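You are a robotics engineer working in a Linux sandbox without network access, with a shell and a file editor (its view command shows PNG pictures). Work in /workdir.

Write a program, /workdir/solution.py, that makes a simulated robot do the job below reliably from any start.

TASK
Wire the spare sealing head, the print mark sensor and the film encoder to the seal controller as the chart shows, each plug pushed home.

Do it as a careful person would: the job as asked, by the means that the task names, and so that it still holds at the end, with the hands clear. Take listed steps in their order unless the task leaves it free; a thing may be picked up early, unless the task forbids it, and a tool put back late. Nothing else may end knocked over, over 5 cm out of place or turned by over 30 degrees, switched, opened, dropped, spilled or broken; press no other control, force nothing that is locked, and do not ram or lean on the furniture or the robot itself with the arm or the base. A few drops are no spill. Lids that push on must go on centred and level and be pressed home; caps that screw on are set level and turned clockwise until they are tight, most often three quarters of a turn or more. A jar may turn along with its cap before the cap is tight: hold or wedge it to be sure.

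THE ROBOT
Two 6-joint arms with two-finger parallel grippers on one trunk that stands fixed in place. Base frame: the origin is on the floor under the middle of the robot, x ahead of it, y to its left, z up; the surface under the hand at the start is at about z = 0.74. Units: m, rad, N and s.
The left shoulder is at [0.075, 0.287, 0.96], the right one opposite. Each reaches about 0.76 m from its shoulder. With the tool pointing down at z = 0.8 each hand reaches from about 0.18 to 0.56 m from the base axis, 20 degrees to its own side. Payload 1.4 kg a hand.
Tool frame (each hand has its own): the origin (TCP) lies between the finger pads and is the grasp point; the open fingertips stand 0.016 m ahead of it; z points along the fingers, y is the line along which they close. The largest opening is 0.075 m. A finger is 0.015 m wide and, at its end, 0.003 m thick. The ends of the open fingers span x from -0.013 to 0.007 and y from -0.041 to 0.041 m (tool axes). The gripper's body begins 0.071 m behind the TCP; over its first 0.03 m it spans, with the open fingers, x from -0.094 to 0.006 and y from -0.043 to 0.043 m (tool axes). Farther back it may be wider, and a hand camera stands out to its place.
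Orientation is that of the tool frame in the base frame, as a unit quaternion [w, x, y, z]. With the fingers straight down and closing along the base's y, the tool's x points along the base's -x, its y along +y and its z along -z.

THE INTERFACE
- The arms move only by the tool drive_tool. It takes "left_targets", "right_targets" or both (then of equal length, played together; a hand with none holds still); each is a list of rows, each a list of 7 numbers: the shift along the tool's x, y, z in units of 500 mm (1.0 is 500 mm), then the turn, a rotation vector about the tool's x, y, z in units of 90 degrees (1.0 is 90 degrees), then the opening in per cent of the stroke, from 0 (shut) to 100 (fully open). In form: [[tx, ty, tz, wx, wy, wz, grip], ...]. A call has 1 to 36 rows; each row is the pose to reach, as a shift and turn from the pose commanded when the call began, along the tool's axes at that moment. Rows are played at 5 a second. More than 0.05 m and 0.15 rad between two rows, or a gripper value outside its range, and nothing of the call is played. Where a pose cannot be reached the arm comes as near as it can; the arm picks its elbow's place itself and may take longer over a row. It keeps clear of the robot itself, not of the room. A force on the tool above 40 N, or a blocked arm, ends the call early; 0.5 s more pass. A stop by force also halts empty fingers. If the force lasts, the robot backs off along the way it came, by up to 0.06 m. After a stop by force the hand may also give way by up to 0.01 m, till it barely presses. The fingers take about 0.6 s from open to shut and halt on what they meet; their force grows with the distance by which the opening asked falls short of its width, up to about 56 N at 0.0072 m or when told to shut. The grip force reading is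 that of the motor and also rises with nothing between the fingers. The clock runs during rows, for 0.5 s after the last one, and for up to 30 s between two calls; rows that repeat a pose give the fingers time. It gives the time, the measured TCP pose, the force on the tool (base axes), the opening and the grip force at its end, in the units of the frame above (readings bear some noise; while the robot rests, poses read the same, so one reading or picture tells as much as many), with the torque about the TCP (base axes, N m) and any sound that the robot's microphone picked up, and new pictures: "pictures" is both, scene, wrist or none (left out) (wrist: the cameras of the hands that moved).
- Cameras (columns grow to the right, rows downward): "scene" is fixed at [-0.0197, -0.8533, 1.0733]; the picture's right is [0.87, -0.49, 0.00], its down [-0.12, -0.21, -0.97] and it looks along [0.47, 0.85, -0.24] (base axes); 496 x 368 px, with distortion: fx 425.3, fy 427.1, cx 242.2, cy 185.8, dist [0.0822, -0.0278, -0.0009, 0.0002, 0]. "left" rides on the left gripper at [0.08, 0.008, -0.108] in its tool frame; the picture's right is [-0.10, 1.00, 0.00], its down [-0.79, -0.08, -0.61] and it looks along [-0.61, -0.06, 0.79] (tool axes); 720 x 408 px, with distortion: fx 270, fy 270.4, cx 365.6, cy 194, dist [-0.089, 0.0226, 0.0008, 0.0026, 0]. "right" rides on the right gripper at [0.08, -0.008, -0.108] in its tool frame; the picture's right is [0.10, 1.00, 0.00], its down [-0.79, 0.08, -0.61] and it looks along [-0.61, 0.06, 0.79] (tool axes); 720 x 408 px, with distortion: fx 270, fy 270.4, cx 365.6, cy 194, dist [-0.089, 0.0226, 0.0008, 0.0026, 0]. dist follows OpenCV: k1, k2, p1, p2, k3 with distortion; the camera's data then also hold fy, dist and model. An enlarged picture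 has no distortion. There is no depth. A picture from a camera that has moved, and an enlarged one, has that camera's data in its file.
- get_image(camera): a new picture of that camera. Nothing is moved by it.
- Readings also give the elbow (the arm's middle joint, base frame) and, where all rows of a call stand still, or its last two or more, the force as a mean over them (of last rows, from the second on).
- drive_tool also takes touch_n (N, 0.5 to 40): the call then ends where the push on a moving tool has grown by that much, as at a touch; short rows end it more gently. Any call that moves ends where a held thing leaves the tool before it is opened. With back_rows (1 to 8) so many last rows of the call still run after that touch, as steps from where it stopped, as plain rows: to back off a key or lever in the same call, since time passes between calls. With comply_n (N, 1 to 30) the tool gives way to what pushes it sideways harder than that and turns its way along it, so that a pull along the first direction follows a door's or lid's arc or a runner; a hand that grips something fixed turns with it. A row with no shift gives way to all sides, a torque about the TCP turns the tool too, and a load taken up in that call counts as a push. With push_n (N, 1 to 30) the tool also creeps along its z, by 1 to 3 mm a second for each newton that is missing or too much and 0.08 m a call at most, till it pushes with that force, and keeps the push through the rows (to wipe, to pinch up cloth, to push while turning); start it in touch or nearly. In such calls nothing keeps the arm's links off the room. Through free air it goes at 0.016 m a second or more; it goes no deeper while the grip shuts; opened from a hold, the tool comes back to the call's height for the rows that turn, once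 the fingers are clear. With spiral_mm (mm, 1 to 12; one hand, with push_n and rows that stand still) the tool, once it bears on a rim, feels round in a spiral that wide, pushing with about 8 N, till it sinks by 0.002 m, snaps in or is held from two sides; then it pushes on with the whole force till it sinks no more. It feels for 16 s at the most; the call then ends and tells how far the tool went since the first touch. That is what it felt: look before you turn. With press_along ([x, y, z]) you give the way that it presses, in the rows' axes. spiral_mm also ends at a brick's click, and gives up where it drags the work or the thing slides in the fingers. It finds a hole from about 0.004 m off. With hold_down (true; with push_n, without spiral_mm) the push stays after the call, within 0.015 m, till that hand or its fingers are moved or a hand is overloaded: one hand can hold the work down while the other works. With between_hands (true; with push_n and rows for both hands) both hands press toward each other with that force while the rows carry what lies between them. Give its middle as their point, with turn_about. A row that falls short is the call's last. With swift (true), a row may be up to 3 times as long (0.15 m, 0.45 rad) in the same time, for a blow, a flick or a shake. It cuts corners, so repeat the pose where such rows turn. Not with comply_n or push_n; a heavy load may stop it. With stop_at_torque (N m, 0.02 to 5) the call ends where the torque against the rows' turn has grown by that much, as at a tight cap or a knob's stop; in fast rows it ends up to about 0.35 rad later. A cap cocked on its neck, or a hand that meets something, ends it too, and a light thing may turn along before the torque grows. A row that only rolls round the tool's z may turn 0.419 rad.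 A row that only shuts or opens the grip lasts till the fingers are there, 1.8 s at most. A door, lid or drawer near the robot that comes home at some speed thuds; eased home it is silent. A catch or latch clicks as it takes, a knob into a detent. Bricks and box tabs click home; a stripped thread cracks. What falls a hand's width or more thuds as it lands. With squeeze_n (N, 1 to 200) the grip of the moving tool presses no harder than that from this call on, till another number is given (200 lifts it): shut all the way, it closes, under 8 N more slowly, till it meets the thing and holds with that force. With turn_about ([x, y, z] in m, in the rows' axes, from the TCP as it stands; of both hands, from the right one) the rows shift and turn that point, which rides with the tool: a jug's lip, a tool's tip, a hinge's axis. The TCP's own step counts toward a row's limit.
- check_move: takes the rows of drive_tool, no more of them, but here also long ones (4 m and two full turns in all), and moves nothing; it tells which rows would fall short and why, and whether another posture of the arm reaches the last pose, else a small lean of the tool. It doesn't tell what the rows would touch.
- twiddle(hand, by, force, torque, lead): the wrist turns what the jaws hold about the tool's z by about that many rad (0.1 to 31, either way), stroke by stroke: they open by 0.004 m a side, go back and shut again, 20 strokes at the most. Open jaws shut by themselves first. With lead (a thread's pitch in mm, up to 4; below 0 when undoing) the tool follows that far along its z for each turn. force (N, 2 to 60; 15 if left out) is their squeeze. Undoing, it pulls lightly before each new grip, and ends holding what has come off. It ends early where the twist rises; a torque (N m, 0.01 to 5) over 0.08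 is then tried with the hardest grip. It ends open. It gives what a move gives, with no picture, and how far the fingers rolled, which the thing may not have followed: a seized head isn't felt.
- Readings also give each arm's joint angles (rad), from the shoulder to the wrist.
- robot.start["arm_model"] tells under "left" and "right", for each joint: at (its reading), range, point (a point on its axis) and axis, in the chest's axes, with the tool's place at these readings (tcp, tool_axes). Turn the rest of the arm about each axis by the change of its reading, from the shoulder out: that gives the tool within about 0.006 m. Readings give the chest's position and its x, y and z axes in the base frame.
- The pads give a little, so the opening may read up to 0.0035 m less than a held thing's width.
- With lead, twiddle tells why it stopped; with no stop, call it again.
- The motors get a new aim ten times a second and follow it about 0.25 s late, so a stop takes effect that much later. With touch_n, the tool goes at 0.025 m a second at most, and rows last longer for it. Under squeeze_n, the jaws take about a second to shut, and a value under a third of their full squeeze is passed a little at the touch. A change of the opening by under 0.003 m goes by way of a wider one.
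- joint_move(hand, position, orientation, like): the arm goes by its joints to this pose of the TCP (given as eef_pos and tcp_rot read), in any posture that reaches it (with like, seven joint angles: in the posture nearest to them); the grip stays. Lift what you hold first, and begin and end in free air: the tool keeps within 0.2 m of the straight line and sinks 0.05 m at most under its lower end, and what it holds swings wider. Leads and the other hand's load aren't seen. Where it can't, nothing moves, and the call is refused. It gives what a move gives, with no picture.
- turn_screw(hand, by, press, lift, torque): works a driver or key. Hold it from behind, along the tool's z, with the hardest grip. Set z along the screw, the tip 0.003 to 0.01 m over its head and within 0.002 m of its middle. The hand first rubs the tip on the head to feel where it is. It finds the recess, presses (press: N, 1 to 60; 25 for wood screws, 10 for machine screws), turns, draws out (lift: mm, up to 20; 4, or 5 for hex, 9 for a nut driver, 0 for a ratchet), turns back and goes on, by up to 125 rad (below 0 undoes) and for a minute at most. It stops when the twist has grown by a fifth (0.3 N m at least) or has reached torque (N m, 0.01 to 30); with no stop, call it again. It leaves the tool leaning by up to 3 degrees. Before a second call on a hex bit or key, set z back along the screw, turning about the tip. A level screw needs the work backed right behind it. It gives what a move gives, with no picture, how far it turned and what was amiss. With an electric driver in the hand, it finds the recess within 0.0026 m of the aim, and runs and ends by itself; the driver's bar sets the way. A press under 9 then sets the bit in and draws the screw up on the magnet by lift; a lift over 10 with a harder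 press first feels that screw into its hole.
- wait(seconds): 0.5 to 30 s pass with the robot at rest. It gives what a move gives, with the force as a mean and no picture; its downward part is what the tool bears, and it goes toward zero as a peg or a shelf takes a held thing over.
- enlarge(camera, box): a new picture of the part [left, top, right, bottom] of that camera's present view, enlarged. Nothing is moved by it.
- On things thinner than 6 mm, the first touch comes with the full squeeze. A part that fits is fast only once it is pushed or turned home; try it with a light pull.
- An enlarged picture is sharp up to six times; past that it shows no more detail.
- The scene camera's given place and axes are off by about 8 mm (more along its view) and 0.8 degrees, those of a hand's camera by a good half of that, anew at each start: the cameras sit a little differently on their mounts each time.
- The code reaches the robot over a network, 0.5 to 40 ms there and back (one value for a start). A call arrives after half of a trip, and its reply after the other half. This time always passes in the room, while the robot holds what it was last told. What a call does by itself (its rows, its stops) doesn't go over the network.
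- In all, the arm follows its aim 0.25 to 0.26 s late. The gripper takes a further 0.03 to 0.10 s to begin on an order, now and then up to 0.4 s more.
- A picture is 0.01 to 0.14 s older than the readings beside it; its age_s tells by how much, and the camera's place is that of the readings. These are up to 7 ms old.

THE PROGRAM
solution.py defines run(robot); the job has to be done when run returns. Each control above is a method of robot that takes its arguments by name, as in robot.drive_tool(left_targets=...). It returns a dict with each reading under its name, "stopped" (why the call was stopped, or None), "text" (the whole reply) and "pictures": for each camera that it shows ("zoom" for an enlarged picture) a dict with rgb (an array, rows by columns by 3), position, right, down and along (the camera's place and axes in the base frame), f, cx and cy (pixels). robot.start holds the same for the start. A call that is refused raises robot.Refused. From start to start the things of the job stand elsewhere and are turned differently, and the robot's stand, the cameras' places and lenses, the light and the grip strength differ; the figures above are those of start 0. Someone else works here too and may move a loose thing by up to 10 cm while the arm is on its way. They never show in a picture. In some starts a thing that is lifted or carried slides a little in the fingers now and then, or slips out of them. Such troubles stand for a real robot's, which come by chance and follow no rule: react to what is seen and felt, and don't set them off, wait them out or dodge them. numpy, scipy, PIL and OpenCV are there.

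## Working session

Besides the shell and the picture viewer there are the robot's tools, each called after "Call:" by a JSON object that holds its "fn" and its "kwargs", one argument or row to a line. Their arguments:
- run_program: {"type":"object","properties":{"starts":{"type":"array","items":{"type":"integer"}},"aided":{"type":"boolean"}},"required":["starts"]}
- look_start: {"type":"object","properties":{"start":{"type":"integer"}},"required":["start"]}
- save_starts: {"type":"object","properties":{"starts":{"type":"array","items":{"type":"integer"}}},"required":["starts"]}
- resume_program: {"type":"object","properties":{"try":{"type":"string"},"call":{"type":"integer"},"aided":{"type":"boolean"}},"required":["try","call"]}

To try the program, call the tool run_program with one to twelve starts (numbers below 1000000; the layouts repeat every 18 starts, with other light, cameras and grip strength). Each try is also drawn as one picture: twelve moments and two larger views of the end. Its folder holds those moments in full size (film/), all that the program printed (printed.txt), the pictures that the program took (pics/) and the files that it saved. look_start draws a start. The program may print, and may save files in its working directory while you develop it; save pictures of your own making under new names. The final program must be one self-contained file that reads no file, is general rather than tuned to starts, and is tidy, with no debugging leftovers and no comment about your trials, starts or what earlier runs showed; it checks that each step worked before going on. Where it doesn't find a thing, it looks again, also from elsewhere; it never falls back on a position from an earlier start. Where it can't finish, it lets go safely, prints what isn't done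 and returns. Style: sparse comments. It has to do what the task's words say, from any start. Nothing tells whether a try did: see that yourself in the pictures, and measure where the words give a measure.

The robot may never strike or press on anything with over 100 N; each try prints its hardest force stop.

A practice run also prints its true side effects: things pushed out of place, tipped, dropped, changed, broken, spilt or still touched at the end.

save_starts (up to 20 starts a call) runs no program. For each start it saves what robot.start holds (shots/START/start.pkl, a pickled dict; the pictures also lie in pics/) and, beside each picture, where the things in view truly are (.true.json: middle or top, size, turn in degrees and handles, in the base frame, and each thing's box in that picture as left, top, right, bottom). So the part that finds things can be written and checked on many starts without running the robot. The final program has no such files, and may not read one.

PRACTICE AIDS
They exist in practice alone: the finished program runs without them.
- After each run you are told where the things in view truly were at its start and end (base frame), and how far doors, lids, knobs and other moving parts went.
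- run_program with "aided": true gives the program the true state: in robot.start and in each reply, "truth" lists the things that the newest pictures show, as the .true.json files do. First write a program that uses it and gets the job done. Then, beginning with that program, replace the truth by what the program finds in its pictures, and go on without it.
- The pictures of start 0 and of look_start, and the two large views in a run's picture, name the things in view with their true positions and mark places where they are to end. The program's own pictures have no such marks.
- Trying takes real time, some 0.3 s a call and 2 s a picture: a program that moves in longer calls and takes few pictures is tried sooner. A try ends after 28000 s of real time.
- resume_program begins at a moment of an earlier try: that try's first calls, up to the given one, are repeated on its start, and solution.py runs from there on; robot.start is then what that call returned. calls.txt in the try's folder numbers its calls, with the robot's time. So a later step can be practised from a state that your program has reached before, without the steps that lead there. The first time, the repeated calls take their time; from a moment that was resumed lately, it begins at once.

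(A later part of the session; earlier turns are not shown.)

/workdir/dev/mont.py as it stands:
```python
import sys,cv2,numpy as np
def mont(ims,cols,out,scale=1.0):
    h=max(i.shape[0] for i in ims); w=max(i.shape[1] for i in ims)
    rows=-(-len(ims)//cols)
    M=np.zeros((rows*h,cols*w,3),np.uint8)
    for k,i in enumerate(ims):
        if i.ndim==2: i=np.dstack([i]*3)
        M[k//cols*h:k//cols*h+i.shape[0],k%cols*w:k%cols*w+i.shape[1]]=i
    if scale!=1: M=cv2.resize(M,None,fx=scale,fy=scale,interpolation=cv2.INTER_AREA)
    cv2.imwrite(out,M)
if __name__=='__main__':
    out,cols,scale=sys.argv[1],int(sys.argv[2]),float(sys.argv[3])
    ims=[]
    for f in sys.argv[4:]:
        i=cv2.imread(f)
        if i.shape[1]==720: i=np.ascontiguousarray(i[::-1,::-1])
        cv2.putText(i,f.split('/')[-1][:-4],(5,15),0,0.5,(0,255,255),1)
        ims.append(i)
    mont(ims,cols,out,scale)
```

Call:
{"fn": "run_program", "kwargs": {
  "starts": [9,10,11,12,13,14,15,16,17]
}}

```text
start 9: the program ran to its end; ended at 4 s after 6 calls; force stops 0; side effects: none; picture: runs/006_start9/film.png
truly, at the start (base frame, m): green probe lead middle [0.416, 0.059, 0.744]; green plug middle [0.414, 0.284, 0.747], turned 1.0 degrees; green plug middle [0.41, -0.165, 0.747], turned 179.0 degrees; red heater lead middle [0.346, 0.098, 0.743]; red plug middle [0.35, 0.328, 0.748], turned -1.0 degrees; red plug middle [0.341, -0.131, 0.748], turned 179.0 degrees; blue encoder lead middle [0.306, -0.214, 0.743]; blue plug middle [0.268, 0.009, 0.747], turned 10.0 degrees; blue plug middle [0.344, -0.438, 0.747], turned -170.0 degrees; yellow eye lead middle [0.424, -0.05, 0.744]; yellow plug middle [0.399, 0.17, 0.748], turned 12.0 degrees; yellow plug middle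 [0.445, -0.273, 0.747], turned -177.0 degrees
truly, at the end (base frame, m): green probe lead middle [0.416, 0.059, 0.744]; green plug middle [0.414, 0.284, 0.747], turned 1.0 degrees; green plug middle [0.41, -0.165, 0.747], turned 179.0 degrees; red heater lead middle [0.346, 0.098, 0.743]; red plug middle [0.35, 0.328, 0.748], turned -1.0 degrees; red plug middle [0.341, -0.131, 0.748], turned 179.0 degrees; blue encoder lead middle [0.306, -0.214, 0.743]; blue plug middle [0.268, 0.009, 0.747], turned 10.0 degrees; blue plug middle [0.344, -0.438, 0.747], turned -170.0 degrees; yellow eye lead middle [0.424, -0.05, 0.744]; yellow plug middle [0.399, 0.17, 0.748], turned 12.0 degrees; yellow plug middle [0.445, -0.273, 0.747], turned -177.0 degrees; wiring chart middle [0.728, -0.107, 0.873], turned -105.0 degrees

start 10: the program ran to its end; ended at 4 s after 6 calls; force stops 0; side effects: none; picture: runs/006_start10/film.png
truly, at the start (base frame, m): green probe lead middle [0.424, 0.109, 0.743]; green plug middle [0.433, 0.336, 0.747], turned -2.0 degrees; green plug middle [0.415, -0.118, 0.747], turned 178.0 degrees; red heater lead middle [0.33, 0.159, 0.743]; red plug middle [0.33, 0.388, 0.748], turned 1.0 degrees; red plug middle [0.304, -0.068, 0.748], turned 166.0 degrees; blue encoder lead middle [0.264, 0.094, 0.743]; blue plug middle [0.259, 0.32, 0.747], turned 1.0 degrees; blue plug middle [0.27, -0.133, 0.747], turned -179.0 degrees; yellow eye lead middle [0.361, 0.034, 0.743]; yellow plug middle [0.388, 0.257, 0.747], turned -7.0 degrees; yellow plug middle [0.333, -0.189, 0.747], turned 173.0 degrees
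truly, at the end (base frame, m): green probe lead middle [0.424, 0.109, 0.743]; green plug middle [0.433, 0.336, 0.747], turned -2.0 degrees; green plug middle [0.415, -0.118, 0.747], turned 178.0 degrees; red heater lead middle [0.33, 0.159, 0.743]; red plug middle [0.33, 0.388, 0.748], turned 1.0 degrees; red plug middle [0.304, -0.068, 0.748], turned 166.0 degrees; blue encoder lead middle [0.264, 0.094, 0.743]; blue plug middle [0.259, 0.32, 0.747], turned 1.0 degrees; blue plug middle [0.27, -0.133, 0.747], turned -179.0 degrees; yellow eye lead middle [0.361, 0.034, 0.743]; yellow plug middle [0.388, 0.257, 0.747], turned -7.0 degrees; yellow plug middle [0.333, -0.189, 0.747], turned 173.0 degrees; wiring chart middle [0.75, 0.025, 0.873], turned -87.0 degrees

start 11: the program ran to its end; ended at 4 s after 6 calls; force stops 0; side effects: none; picture: runs/006_start11/film.png
truly, at the start (base frame, m): green probe lead middle [0.412, 0.109, 0.743]; green plug middle [0.393, 0.335, 0.747], turned 6.0 degrees; green plug middle [0.45, -0.113, 0.747], turned -164.0 degrees; red heater lead middle [0.301, 0.038, 0.743]; red plug middle [0.293, 0.267, 0.748], turned 2.0 degrees; red plug middle [0.309, -0.192, 0.748], turned -178.0 degrees; blue encoder lead middle [0.334, -0.136, 0.743]; blue plug middle [0.345, 0.09, 0.747], turned -3.0 degrees; blue plug middle [0.324, -0.362, 0.747], turned 177.0 degrees; yellow eye lead middle [0.429, -0.135, 0.743]; yellow plug middle [0.449, 0.088, 0.747], turned -3.0 degrees; yellow plug middle [0.408, -0.358, 0.747], turned 177.0 degrees
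truly, at the end (base frame, m): green probe lead middle [0.412, 0.109, 0.743]; green plug middle [0.393, 0.335, 0.747], turned 6.0 degrees; green plug middle [0.45, -0.113, 0.747], turned -164.0 degrees; red heater lead middle [0.301, 0.038, 0.743]; red plug middle [0.293, 0.267, 0.748], turned 2.0 degrees; red plug middle [0.309, -0.192, 0.748], turned -178.0 degrees; blue encoder lead middle [0.334, -0.136, 0.743]; blue plug middle [0.345, 0.09, 0.747], turned -3.0 degrees; blue plug middle [0.324, -0.362, 0.747], turned 177.0 degrees; yellow eye lead middle [0.429, -0.135, 0.743]; yellow plug middle [0.449, 0.088, 0.747], turned -3.0 degrees; yellow plug middle [0.408, -0.358, 0.747], turned 177.0 degrees; wiring chart middle [0.789, 0.014, 0.873], turned -89.0 degrees

start 12: the program ran to its end; ended at 4 s after 6 calls; force stops 0; side effects: none; picture: runs/006_start12/film.png
truly, at the start (base frame, m): green probe lead middle [0.477, -0.014, 0.743]; green plug middle [0.476, 0.211, 0.747], turned 0.0 degrees; green plug middle [0.471, -0.238, 0.747], turned 176.0 degrees; red heater lead middle [0.405, 0.041, 0.743]; red plug middle [0.415, 0.27, 0.748], turned -3.0 degrees; red plug middle [0.395, -0.188, 0.748], turned 177.0 degrees; blue encoder lead middle [0.34, -0.116, 0.743]; blue plug middle [0.311, 0.109, 0.747], turned 7.0 degrees; blue plug middle [0.37, -0.34, 0.747], turned -173.0 degrees; yellow eye lead middle [0.486, -0.152, 0.743]; yellow plug middle [0.496, 0.071, 0.747], turned -3.0 degrees; yellow plug middle [0.481, -0.375, 0.747], turned 177.0 degrees
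truly, at the end (base frame, m): green probe lead middle [0.477, -0.014, 0.743]; green plug middle [0.476, 0.211, 0.747], turned 0.0 degrees; green plug middle [0.471, -0.238, 0.747], turned 176.0 degrees; red heater lead middle [0.405, 0.041, 0.743]; red plug middle [0.415, 0.27, 0.748], turned -3.0 degrees; red plug middle [0.395, -0.188, 0.748], turned 177.0 degrees; blue encoder lead middle [0.34, -0.116, 0.743]; blue plug middle [0.311, 0.109, 0.747], turned 7.0 degrees; blue plug middle [0.37, -0.34, 0.747], turned -173.0 degrees; yellow eye lead middle [0.486, -0.152, 0.743]; yellow plug middle [0.496, 0.071, 0.747], turned -3.0 degrees; yellow plug middle [0.481, -0.375, 0.747], turned 177.0 degrees; wiring chart middle [0.765, -0.09, 0.873], turned -94.0 degrees

start 13: the program ran to its end; ended at 4 s after 6 calls; force stops 0; side effects: none; picture: runs/006_start13/film.png
truly, at the start (base frame, m): green probe lead middle [0.454, 0.084, 0.743]; green plug middle [0.444, 0.309, 0.747], turned 0.0 degrees; green plug middle [0.5, -0.137, 0.747], turned -163.0 degrees; red heater lead middle [0.389, 0.1, 0.743]; red plug middle [0.391, 0.33, 0.748], turned 0.0 degrees; red plug middle [0.387, -0.129, 0.748], turned 180.0 degrees; blue encoder lead middle [0.327, 0.069, 0.743]; blue plug middle [0.338, 0.295, 0.747], turned -3.0 degrees; blue plug middle [0.316, -0.157, 0.747], turned 177.0 degrees; yellow eye lead middle [0.424, -0.094, 0.743]; yellow plug middle [0.407, 0.13, 0.747], turned 5.0 degrees; yellow plug middle [0.443, -0.318, 0.747], turned -175.0 degrees
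truly, at the end (base frame, m): green probe lead middle [0.454, 0.084, 0.743]; green plug middle [0.444, 0.309, 0.747], turned 0.0 degrees; green plug middle [0.5, -0.137, 0.747], turned -163.0 degrees; red heater lead middle [0.389, 0.1, 0.743]; red plug middle [0.391, 0.33, 0.748], turned 0.0 degrees; red plug middle [0.387, -0.129, 0.748], turned 180.0 degrees; blue encoder lead middle [0.327, 0.069, 0.743]; blue plug middle [0.338, 0.295, 0.747], turned -3.0 degrees; blue plug middle [0.316, -0.157, 0.747], turned 177.0 degrees; yellow eye lead middle [0.424, -0.094, 0.743]; yellow plug middle [0.407, 0.13, 0.747], turned 5.0 degrees; yellow plug middle [0.443, -0.318, 0.747], turned -175.0 degrees; wiring chart middle [0.759, 0.125, 0.873], turned -77.0 degrees

start 14: the program ran to its end; ended at 4 s after 6 calls; force stops 0; side effects: none; picture: runs/006_start14/film.png
truly, at the start (base frame, m): green probe lead middle [0.479, -0.004, 0.743]; green plug middle [0.461, 0.222, 0.747], turned 5.0 degrees; green plug middle [0.497, -0.231, 0.747], turned -175.0 degrees; red heater lead middle [0.389, 0.009, 0.743]; red plug middle [0.386, 0.239, 0.748], turned 1.0 degrees; red plug middle [0.392, -0.22, 0.748], turned -179.0 degrees; blue encoder lead middle [0.324, -0.128, 0.743]; blue plug middle [0.342, 0.098, 0.747], turned -5.0 degrees; blue plug middle [0.306, -0.354, 0.747], turned 175.0 degrees; yellow eye lead middle [0.449, -0.08, 0.743]; yellow plug middle [0.416, 0.142, 0.747], turned 8.0 degrees; yellow plug middle [0.482, -0.303, 0.747], turned -172.0 degrees
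truly, at the end (base frame, m): green probe lead middle [0.479, -0.004, 0.743]; green plug middle [0.461, 0.222, 0.747], turned 5.0 degrees; green plug middle [0.497, -0.231, 0.747], turned -175.0 degrees; red heater lead middle [0.389, 0.009, 0.743]; red plug middle [0.386, 0.239, 0.748], turned 1.0 degrees; red plug middle [0.392, -0.22, 0.748], turned -179.0 degrees; blue encoder lead middle [0.324, -0.128, 0.743]; blue plug middle [0.342, 0.098, 0.747], turned -5.0 degrees; blue plug middle [0.306, -0.354, 0.747], turned 175.0 degrees; yellow eye lead middle [0.449, -0.08, 0.743]; yellow plug middle [0.416, 0.142, 0.747], turned 8.0 degrees; yellow plug middle [0.482, -0.303, 0.747], turned -172.0 degrees; wiring chart middle [0.759, 0.028, 0.873], turned -81.0 degrees

start 15: the program ran to its end; ended at 4 s after 6 calls; force stops 0; side effects: none; picture: runs/006_start15/film.png
truly, at the start (base frame, m): green probe lead middle [0.462, -0.11, 0.743]; green plug middle [0.463, 0.116, 0.747], turned 0.0 degrees; green plug middle [0.461, -0.337, 0.747], turned 180.0 degrees; red heater lead middle [0.374, -0.019, 0.743]; red plug middle [0.404, 0.208, 0.748], turned -5.0 degrees; red plug middle [0.337, -0.246, 0.748], turned 170.0 degrees; blue encoder lead middle [0.314, -0.119, 0.743]; blue plug middle [0.311, 0.107, 0.747], turned 1.0 degrees; blue plug middle [0.316, -0.346, 0.747], turned -179.0 degrees; yellow eye lead middle [0.407, -0.102, 0.743]; yellow plug middle [0.418, 0.12, 0.747], turned 4.0 degrees; yellow plug middle [0.391, -0.325, 0.747], turned 179.0 degrees
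truly, at the end (base frame, m): green probe lead middle [0.462, -0.11, 0.743]; green plug middle [0.463, 0.116, 0.747], turned 0.0 degrees; green plug middle [0.461, -0.337, 0.747], turned 180.0 degrees; red heater lead middle [0.374, -0.019, 0.743]; red plug middle [0.404, 0.208, 0.748], turned -5.0 degrees; red plug middle [0.337, -0.246, 0.748], turned 170.0 degrees; blue encoder lead middle [0.314, -0.119, 0.743]; blue plug middle [0.311, 0.107, 0.747], turned 1.0 degrees; blue plug middle [0.316, -0.346, 0.747], turned -179.0 degrees; yellow eye lead middle [0.407, -0.102, 0.743]; yellow plug middle [0.418, 0.12, 0.747], turned 4.0 degrees; yellow plug middle [0.391, -0.325, 0.747], turned 179.0 degrees; wiring chart middle [0.79, -0.017, 0.873], turned -93.0 degrees

start 16: the program ran to its end; ended at 4 s after 6 calls; force stops 0; side effects: none; picture: runs/006_start16/film.png
truly, at the start (base frame, m): green probe lead middle [0.418, 0.15, 0.743]; green plug middle [0.422, 0.377, 0.747], turned -1.0 degrees; green plug middle [0.413, -0.077, 0.747], turned 179.0 degrees; red heater lead middle [0.332, 0.125, 0.744]; red plug middle [0.315, 0.352, 0.748], turned 4.0 degrees; red plug middle [0.301, -0.098, 0.752], turned 160.0 degrees; blue encoder lead middle [0.308, -0.115, 0.743]; blue plug middle [0.274, 0.108, 0.747], turned 9.0 degrees; blue plug middle [0.342, -0.339, 0.747], turned -171.0 degrees; yellow eye lead middle [0.33, 0.007, 0.743]; yellow plug middle [0.299, 0.229, 0.747], turned 3.0 degrees; yellow plug middle [0.366, -0.214, 0.747], turned -172.0 degrees
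truly, at the end (base frame, m): green probe lead middle [0.418, 0.15, 0.743]; green plug middle [0.422, 0.377, 0.747], turned -1.0 degrees; green plug middle [0.413, -0.077, 0.747], turned 179.0 degrees; red heater lead middle [0.332, 0.125, 0.744]; red plug middle [0.315, 0.352, 0.748], turned 4.0 degrees; red plug middle [0.301, -0.098, 0.752], turned 160.0 degrees; blue encoder lead middle [0.308, -0.115, 0.743]; blue plug middle [0.274, 0.108, 0.747], turned 9.0 degrees; blue plug middle [0.342, -0.339, 0.747], turned -171.0 degrees; yellow eye lead middle [0.33, 0.007, 0.743]; yellow plug middle [0.299, 0.229, 0.747], turned 3.0 degrees; yellow plug middle [0.366, -0.214, 0.747], turned -172.0 degrees; wiring chart middle [0.724, 0.016, 0.873], turned -97.0 degrees

start 17: the program ran to its end; ended at 5 s after 6 calls; force stops 0; side effects: none; picture: runs/006_start17/film.png
truly, at the start (base frame, m): green probe lead middle [0.473, 0.096, 0.743]; green plug middle [0.459, 0.323, 0.747], turned 4.0 degrees; green plug middle [0.488, -0.13, 0.747], turned -176.0 degrees; red heater lead middle [0.372, 0.109, 0.744]; red plug middle [0.41, 0.335, 0.748], turned -7.0 degrees; red plug middle [0.307, -0.11, 0.748], turned 157.0 degrees; blue encoder lead middle [0.36, -0.039, 0.743]; blue plug middle [0.34, 0.187, 0.747], turned 5.0 degrees; blue plug middle [0.381, -0.264, 0.747], turned -173.0 degrees; yellow eye lead middle [0.427, -0.031, 0.743]; yellow plug middle [0.412, 0.193, 0.747], turned 4.0 degrees; yellow plug middle [0.441, -0.256, 0.747], turned -176.0 degrees
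truly, at the end (base frame, m): green probe lead middle [0.473, 0.096, 0.743]; green plug middle [0.459, 0.323, 0.747], turned 4.0 degrees; green plug middle [0.488, -0.13, 0.747], turned -176.0 degrees; red heater lead middle [0.372, 0.109, 0.744]; red plug middle [0.41, 0.335, 0.748], turned -7.0 degrees; red plug middle [0.307, -0.11, 0.748], turned 157.0 degrees; blue encoder lead middle [0.36, -0.039, 0.743]; blue plug middle [0.34, 0.187, 0.747], turned 5.0 degrees; blue plug middle [0.381, -0.264, 0.747], turned -173.0 degrees; yellow eye lead middle [0.427, -0.031, 0.743]; yellow plug middle [0.412, 0.193, 0.747], turned 4.0 degrees; yellow plug middle [0.441, -0.256, 0.747], turned -176.0 degrees; wiring chart middle [0.81, 0.08, 0.873], turned -95.0 degrees
```

```bash
cd /workdir/runs; ls; ls 005_start1/pics; python3 /workdir/dev/mont.py /workdir/my/m.png 2 1.0 005_start1/pics/001_left.png 005_start1/pics/002_zoom.png 005_start1/pics/004_left.png 005_start1/pics/005_zoom.png 005_start7/pics/004_right.png 005_start7/pics/006_zoom.png
```

```text
002_start5
003_start0
004_start0
005_start0
005_start1
005_start2
005_start3
005_start4
005_start5
005_start6
005_start7
005_start8
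006_start10
006_start11
006_start12
006_start13
006_start14
006_start15
006_start16
006_start17
006_start9
000_left.json
000_left.png
000_right.json
000_right.png
000_scene.json
000_scene.png
001_left.json
001_left.png
001_right.json
001_right.png
002_zoom.json
002_zoom.png
003_zoom.json
003_zoom.png
004_left.json
004_left.png
004_right.json
004_right.png
005_zoom.json
005_zoom.png
006_zoom.json
006_zoom.png
```

View /workdir/my/m.png

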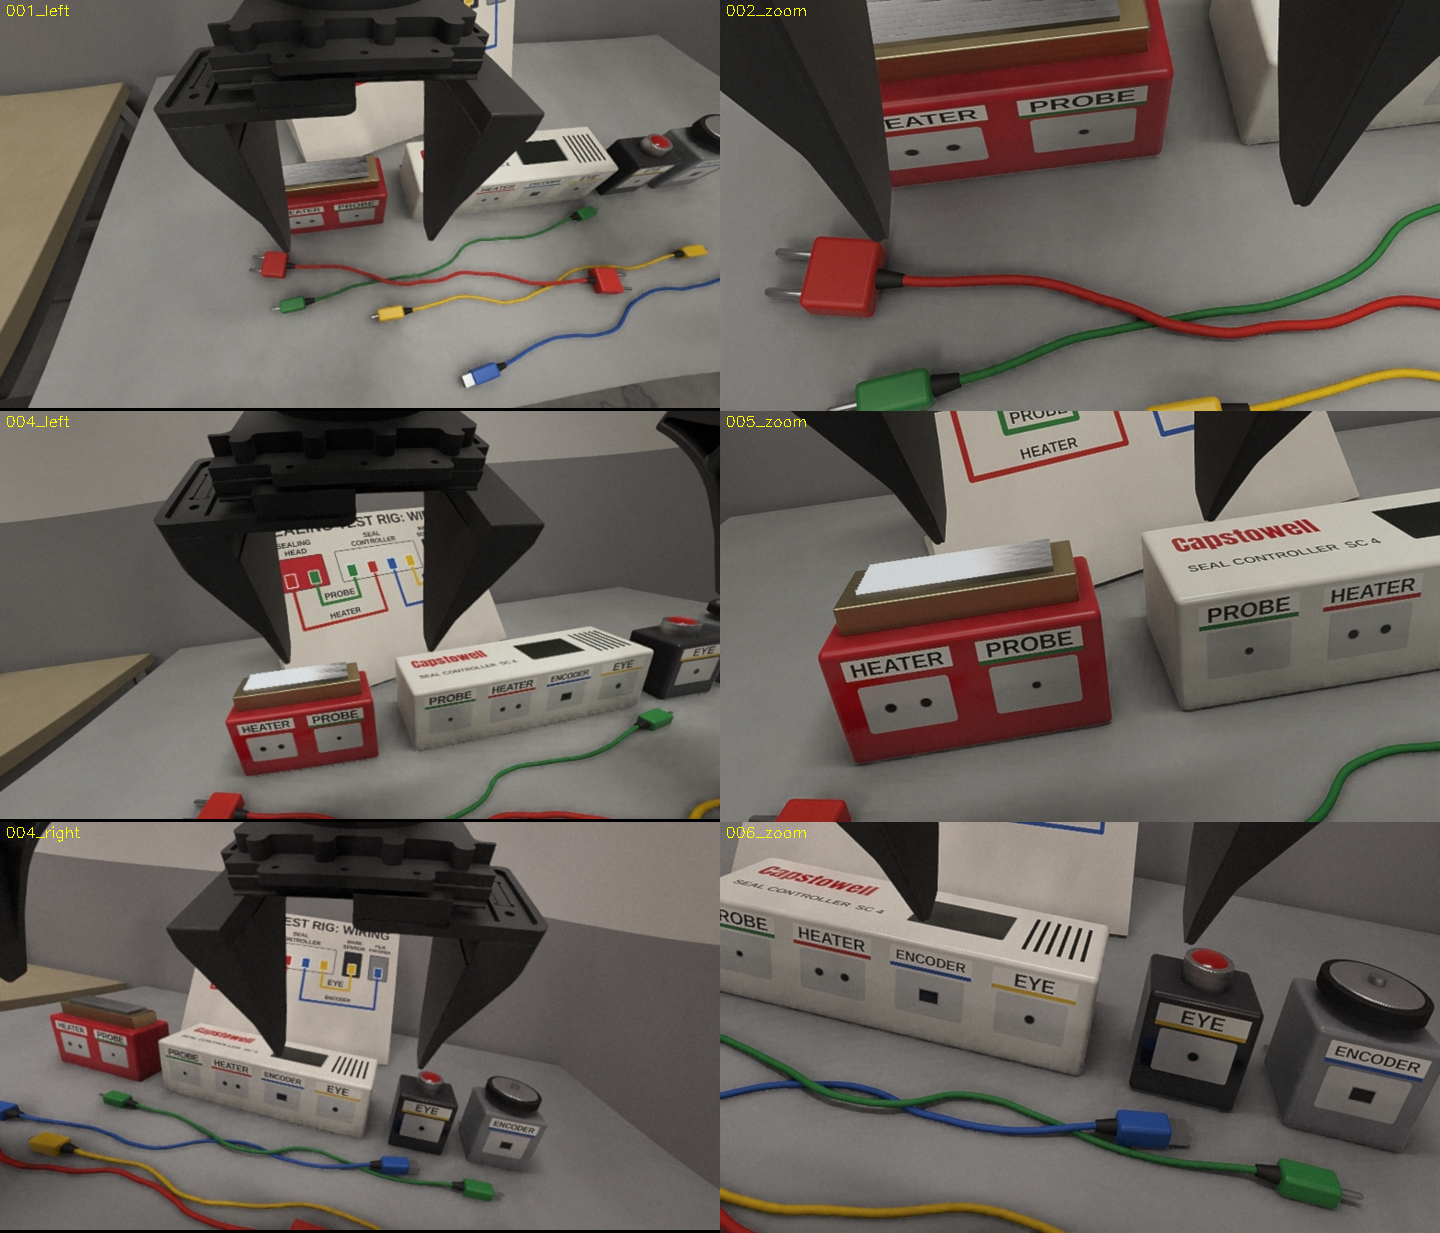

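```bash
cd /workdir/dev; cat > s0_geom.py <<'EOF'
"""Wires the sealing head, the mark sensor and the encoder to the seal controller.

The arms' readings are degrees off, so every step is steered by the hand's camera:
edge models of the socket faces, the plugs and the fingertips are fitted to its pictures.
"""
import cv2
import numpy as np
from scipy.spatial.transform import Rotation

TABLE = 0.74
MM = 0.001
DEG = np.pi / 180
HANDS = ("left", "right")
COLOURS = ("red", "green", "blue", "yellow")


# ---------------------------------------------------------------- poses

def rot(vector):
    return cv2.Rodrigues(np.array(vector, float))[0]


def rotvec(matrix):
    return Rotation.from_matrix(matrix).as_rotvec()


def pose(position=(0, 0, 0), turn=np.eye(3)):
    T = np.eye(4)
    T[:3, :3], T[:3, 3] = turn, position
    return T


def inv(T):
    return pose(-T[:3, :3].T @ T[:3, 3], T[:3, :3].T)


def twist(x):
    return pose(x[:3], rot(x[3:6]))


def untwist(T):
    return np.r_[T[:3, 3], rotvec(T[:3, :3])]


def flat(x, y, z, yaw):
    return pose((x, y, z), rot((0, 0, yaw)))


def apply(T, points):
    return np.asarray(points, float) @ T[:3, :3].T + T[:3, 3]


def unit(v):
    return v / (np.linalg.norm(v, axis=-1, keepdims=True) + 1e-12)


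def heading(T):
    return np.arctan2(T[1, 0], T[0, 0])


def wrap(angle):
    return (angle + np.pi) % (2 * np.pi) - np.pi


def leaning(tilt):
    """The tool's axes with the fingers pointing down and, by tilt, along +x."""
    return rot((0, -tilt, 0)) @ np.diag([-1.0, 1.0, -1.0])


def jacobian(function, x, step=1e-5):
    y = function(x)
    return y, np.stack([(function(x + step * e) - y) / step for e in np.eye(len(x))], -1)
EOF
cat > s1_shot.py <<'EOF'


# ---------------------------------------------------------------- pictures

class Shot:
    """A picture with its lens; points are given in the camera's axes."""

    def __init__(self, picture):
        self.rgb = picture["rgb"]
        self.image = cv2.GaussianBlur(self.rgb.astype(np.float32), (0, 0), 0.7)
        self.size = np.array(self.rgb.shape[1::-1])
        self.f = np.array([picture["f"], picture.get("fy", picture["f"])])
        self.centre = np.array([picture["cx"], picture["cy"]])
        self.dist = np.array(picture.get("dist", np.zeros(5)), float)
        axes = np.stack([picture[k] for k in ("right", "down", "along")], 1)
        self.read = pose(picture["position"], Rotation.from_matrix(axes).as_matrix())

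    def pixels(self, points):
        depth = np.maximum(points[..., 2], 1e-3)
        x, y = np.clip(points[..., 0] / depth, -3, 3), np.clip(points[..., 1] / depth, -3, 3)
        k1, k2, p1, p2, k3 = self.dist
        r = x * x + y * y
        g = 1 + r * (k1 + r * (k2 + r * k3))
        u = x * g + 2 * p1 * x * y + p2 * (r + 2 * x * x)
        v = y * g + 2 * p2 * x * y + p1 * (r + 2 * y * y)
        return np.stack([u, v], -1) * self.f + self.centre

    def rays(self, pixels):
        K = np.array([[self.f[0], 0, self.centre[0]], [0, self.f[1], self.centre[1]], [0, 0, 1]])
        xy = cv2.undistortPoints(np.array(pixels, float).reshape(-1, 1, 2), K, self.dist)[:, 0]
        return np.c_[xy, np.ones(len(xy))]

    def inside(self, pixels, margin=2):
        return np.all((pixels >= margin) & (pixels <= self.size - 1 - margin), -1)

    def sample(self, pixels, image=None):
        image = self.image if image is None else image
        count = pixels.size // 2
        grid = np.resize(pixels.astype(np.float32), (count // 1000 + 1, 1000, 2))
        out = cv2.remap(image, grid, None, cv2.INTER_LINEAR, borderMode=cv2.BORDER_REPLICATE)
        return out.reshape((-1,) + image.shape[2:])[:count].reshape(pixels.shape[:-1] + image.shape[2:])

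    def find_edges(self, points, outward, change, reach, least):
        """Seeks, across each model point, the step from inside to outside that has the given colour.

        Gives the pixel found, the outward direction in the picture and the step's relative size.
        """
        at = self.pixels(points)
        along = unit(self.pixels(points + 1e-4 * outward[:, 1]) - at)
        normal = along[:, ::-1] * [1, -1]
        normal *= np.sign(np.sum(normal * (self.pixels(points + 1e-4 * outward[:, 0]) - at), 1))[:, None]
        offsets = np.arange(-reach - 2, reach + 3)
        line = at[:, None] + offsets[:, None] * normal[:, None]
        profile = sum(self.sample(line + k * along[:, None]) for k in (-1, 0, 1)) / 3
        step = profile[:, 2:] - profile[:, :-2]
        size = np.einsum("nkc,nc->nk", step, change) / (profile[:, 1:-1].mean(2) + 20)
        peak = (size[:, 1:-1] >= size[:, :-2]) & (size[:, 1:-1] > size[:, 2:])
        near = np.exp(-0.5 * (offsets[2:-2] / (reach + 0.5)) ** 2)
        best = np.argmax(size[:, 1:-1] * peak * near, 1)
        rows = np.arange(len(at))
        a, b, c = (size[rows, best + k] for k in range(3))
        shift = offsets[best + 2] + np.clip(0.5 * (a - c) / np.minimum(a - 2 * b + c, -1e-6), -0.5, 0.5)
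        good = peak[rows, best] & (b > least) & self.inside(at)
        return at + shift[:, None] * normal, normal, b * good


def fit_edges(measure, prior, reaches, start=None):
    """Robust least squares of unknowns with zero mean and the given covariance.

    measure(x, reach) gives a function of x for the pixel residuals, and their weights.
    """
    information = np.linalg.inv(prior)
    x = np.zeros(len(prior)) if start is None else start.copy()
    for reach in reaches:
        residuals, weights = measure(x, reach)
        for scale in (0.6, 0.35, 0.25):
            r, J = jacobian(residuals, x)
            w = weights / (1 + (r / max(0.6, scale * reach)) ** 2) ** 2
            H = J.T @ (J * w[:, None]) + information
            x = x - np.linalg.solve(H, J.T @ (w * r) + information @ x)
    return x, np.linalg.inv(H), np.where(weights > 0, residuals(x), np.inf)
EOF
cat > s2_rig.py <<'EOF'


# ---------------------------------------------------------------- the devices

# A device's frame lies on its face at socket height: x into it, y to the left, z up (mm).
SOCKET_Z = 36.0
PAINT = {"red": (160, 35, 35), "green": (40, 105, 55), "blue": (40, 75, 150), "yellow": (185, 140, 30),
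         "white": (165, 163, 158), "plate": (140, 140, 140), "grey": (95, 97, 100), "black": (35, 35, 35)}
DEVICES = {
    "head": dict(paint="red", half=74, top=60, sockets={"red": 35, "green": -35}),
    "controller": dict(paint="white", half=146, top=40,
                       sockets={"green": 105, "red": 35, "blue": -35, "yellow": -105}),
    "sensor": dict(paint="black", half=34, top=60, sockets={"yellow": 0}),
    "encoder": dict(paint="grey", half=38, top=65, sockets={"blue": 0}),
}
HOLES = {"red": ((-9.5, 9.5), 3.05), "green": ((0,), 2.35), "yellow": ((0,), 3.3)}
SLOT = (6.4, 4.6)


def face_edges(name):
    """Edge points of a device's face: places, outward and tangent directions, colour steps, least sizes."""
    device, rows = DEVICES[name], []

    def add(y, z, ny, nz, inner, outer):
        change = np.subtract(PAINT[outer], PAINT[inner])
        size = np.linalg.norm(change)
        if size > 20:
            rows.append((0, y * MM, z * MM, 0, ny, nz, 0, -nz, ny, *(change / size), min(0.1, size / 1500)))

    def oblong(y, half, low, high, inner, below, beside, above, inset=0.0):
        for t in np.linspace(inset + 1 - half, half - inset - 1, int(half * 0.6) + 1):
            if below:
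                add(y + t, low, 0, -1, inner, below)
            if above:
                add(y + t, high, 0, 1, inner, above)
        for t in np.linspace(low + inset + 1, high - inset - 1, int((high - low) * 0.3) + 2):
            for side in (-1, 1):
                add(y + side * half, t, side, 0, inner, beside)

    body = device["paint"]
    for colour, y in device["sockets"].items():
        oblong(y, 24, -16, 16, "plate", body, body, None, 2.5)
        oblong(y, 28, 18, 21, colour, body, body, "white")
        oblong(y, 28, 21, 33.5, "white", None, body, body)
        if colour == "blue":
            oblong(y, SLOT[0], -SLOT[1], SLOT[1], "black", "plate", "plate", "plate")
            continue
        centres, radius = HOLES[colour]
        for centre in centres:
            for a in np.arange(12) * 30 * DEG:
                add(y + centre + radius * np.cos(a), radius * np.sin(a), np.cos(a), np.sin(a), "black", "plate")
    rows = np.array(rows)
    return rows[:, :3], rows[:, 3:9].reshape(-1, 2, 3), rows[:, 9:12], rows[:, 12]


FACES = {name: face_edges(name) for name in DEVICES}


def tint(image, colour):
    """How much of a lead's colour each pixel has: about 0 for greys, 0.3 and more on the lead."""
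    r, g, b = np.moveaxis(image, -1, 0)
    lead = {"red": r - np.maximum(1.6 * g, b + 0.5 * g), "green": 1.5 * (g - np.maximum(r, b)),
            "blue": b - np.maximum(1.3 * r, g), "yellow": 1.5 * np.minimum(g - b - 0.15 * r, 1.6 * (g - 0.45 * r))}
    if colour == "yellow":
        lead[colour] = np.minimum(lead[colour], 3 * (r - g) + 0.3 * r)
    return lead[colour] / (image.max(-1) + 15)
EOF
cat > lib.py <<'EOF'
import glob,pickle,os
_d=os.path.dirname(os.path.abspath(__file__))
for _f in sorted(glob.glob(_d+'/s[0-9]_*.py')): exec(compile(open(_f).read(),_f,'exec'))
from mont import mont
np.set_printoptions(precision=3,suppress=True,linewidth=170)
def survey_log(i): return pickle.load(open(f'/workdir/runs/{"005" if i<9 else "006"}_start{i}/log.pkl','rb'))
def draw(shot,pts,cols=None,k=1,flip=True):
    im=cv2.resize(shot.rgb[...,::-1],None,fx=k,fy=k,interpolation=cv2.INTER_CUBIC).copy()
    for i,p in enumerate(pts):
        q=((p+0.5)*k-0.5)
        if np.all(np.abs(q)<1e4): cv2.circle(im,(int(round(q[0])),int(round(q[1]))),1 if k>1 else 0,(0,255,0) if cols is None else cols[i],-1)
    return np.ascontiguousarray(im[::-1,::-1]) if flip else im
EOF
cat > t1.py <<'EOF'
from lib import *
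out=[]
for i in (0,7,10,13):
    L=survey_log(i); s=Shot(L[4][2]['pictures']['left' if i%2 else 'right'])
    m=np.zeros_like(s.rgb)
    for c,col in zip(COLOURS,((0,0,255),(0,255,0),(255,0,0),(0,255,255))):
        t=tint(s.image,c); m[t>0.12]=np.array(col)//2; m[t>0.25]=col
    out+=[draw(s,[]),m[::-1,::-1]]
mont(out,2,'../my/m.png')
EOF
python3 t1.py
```

```text
(no output)
```

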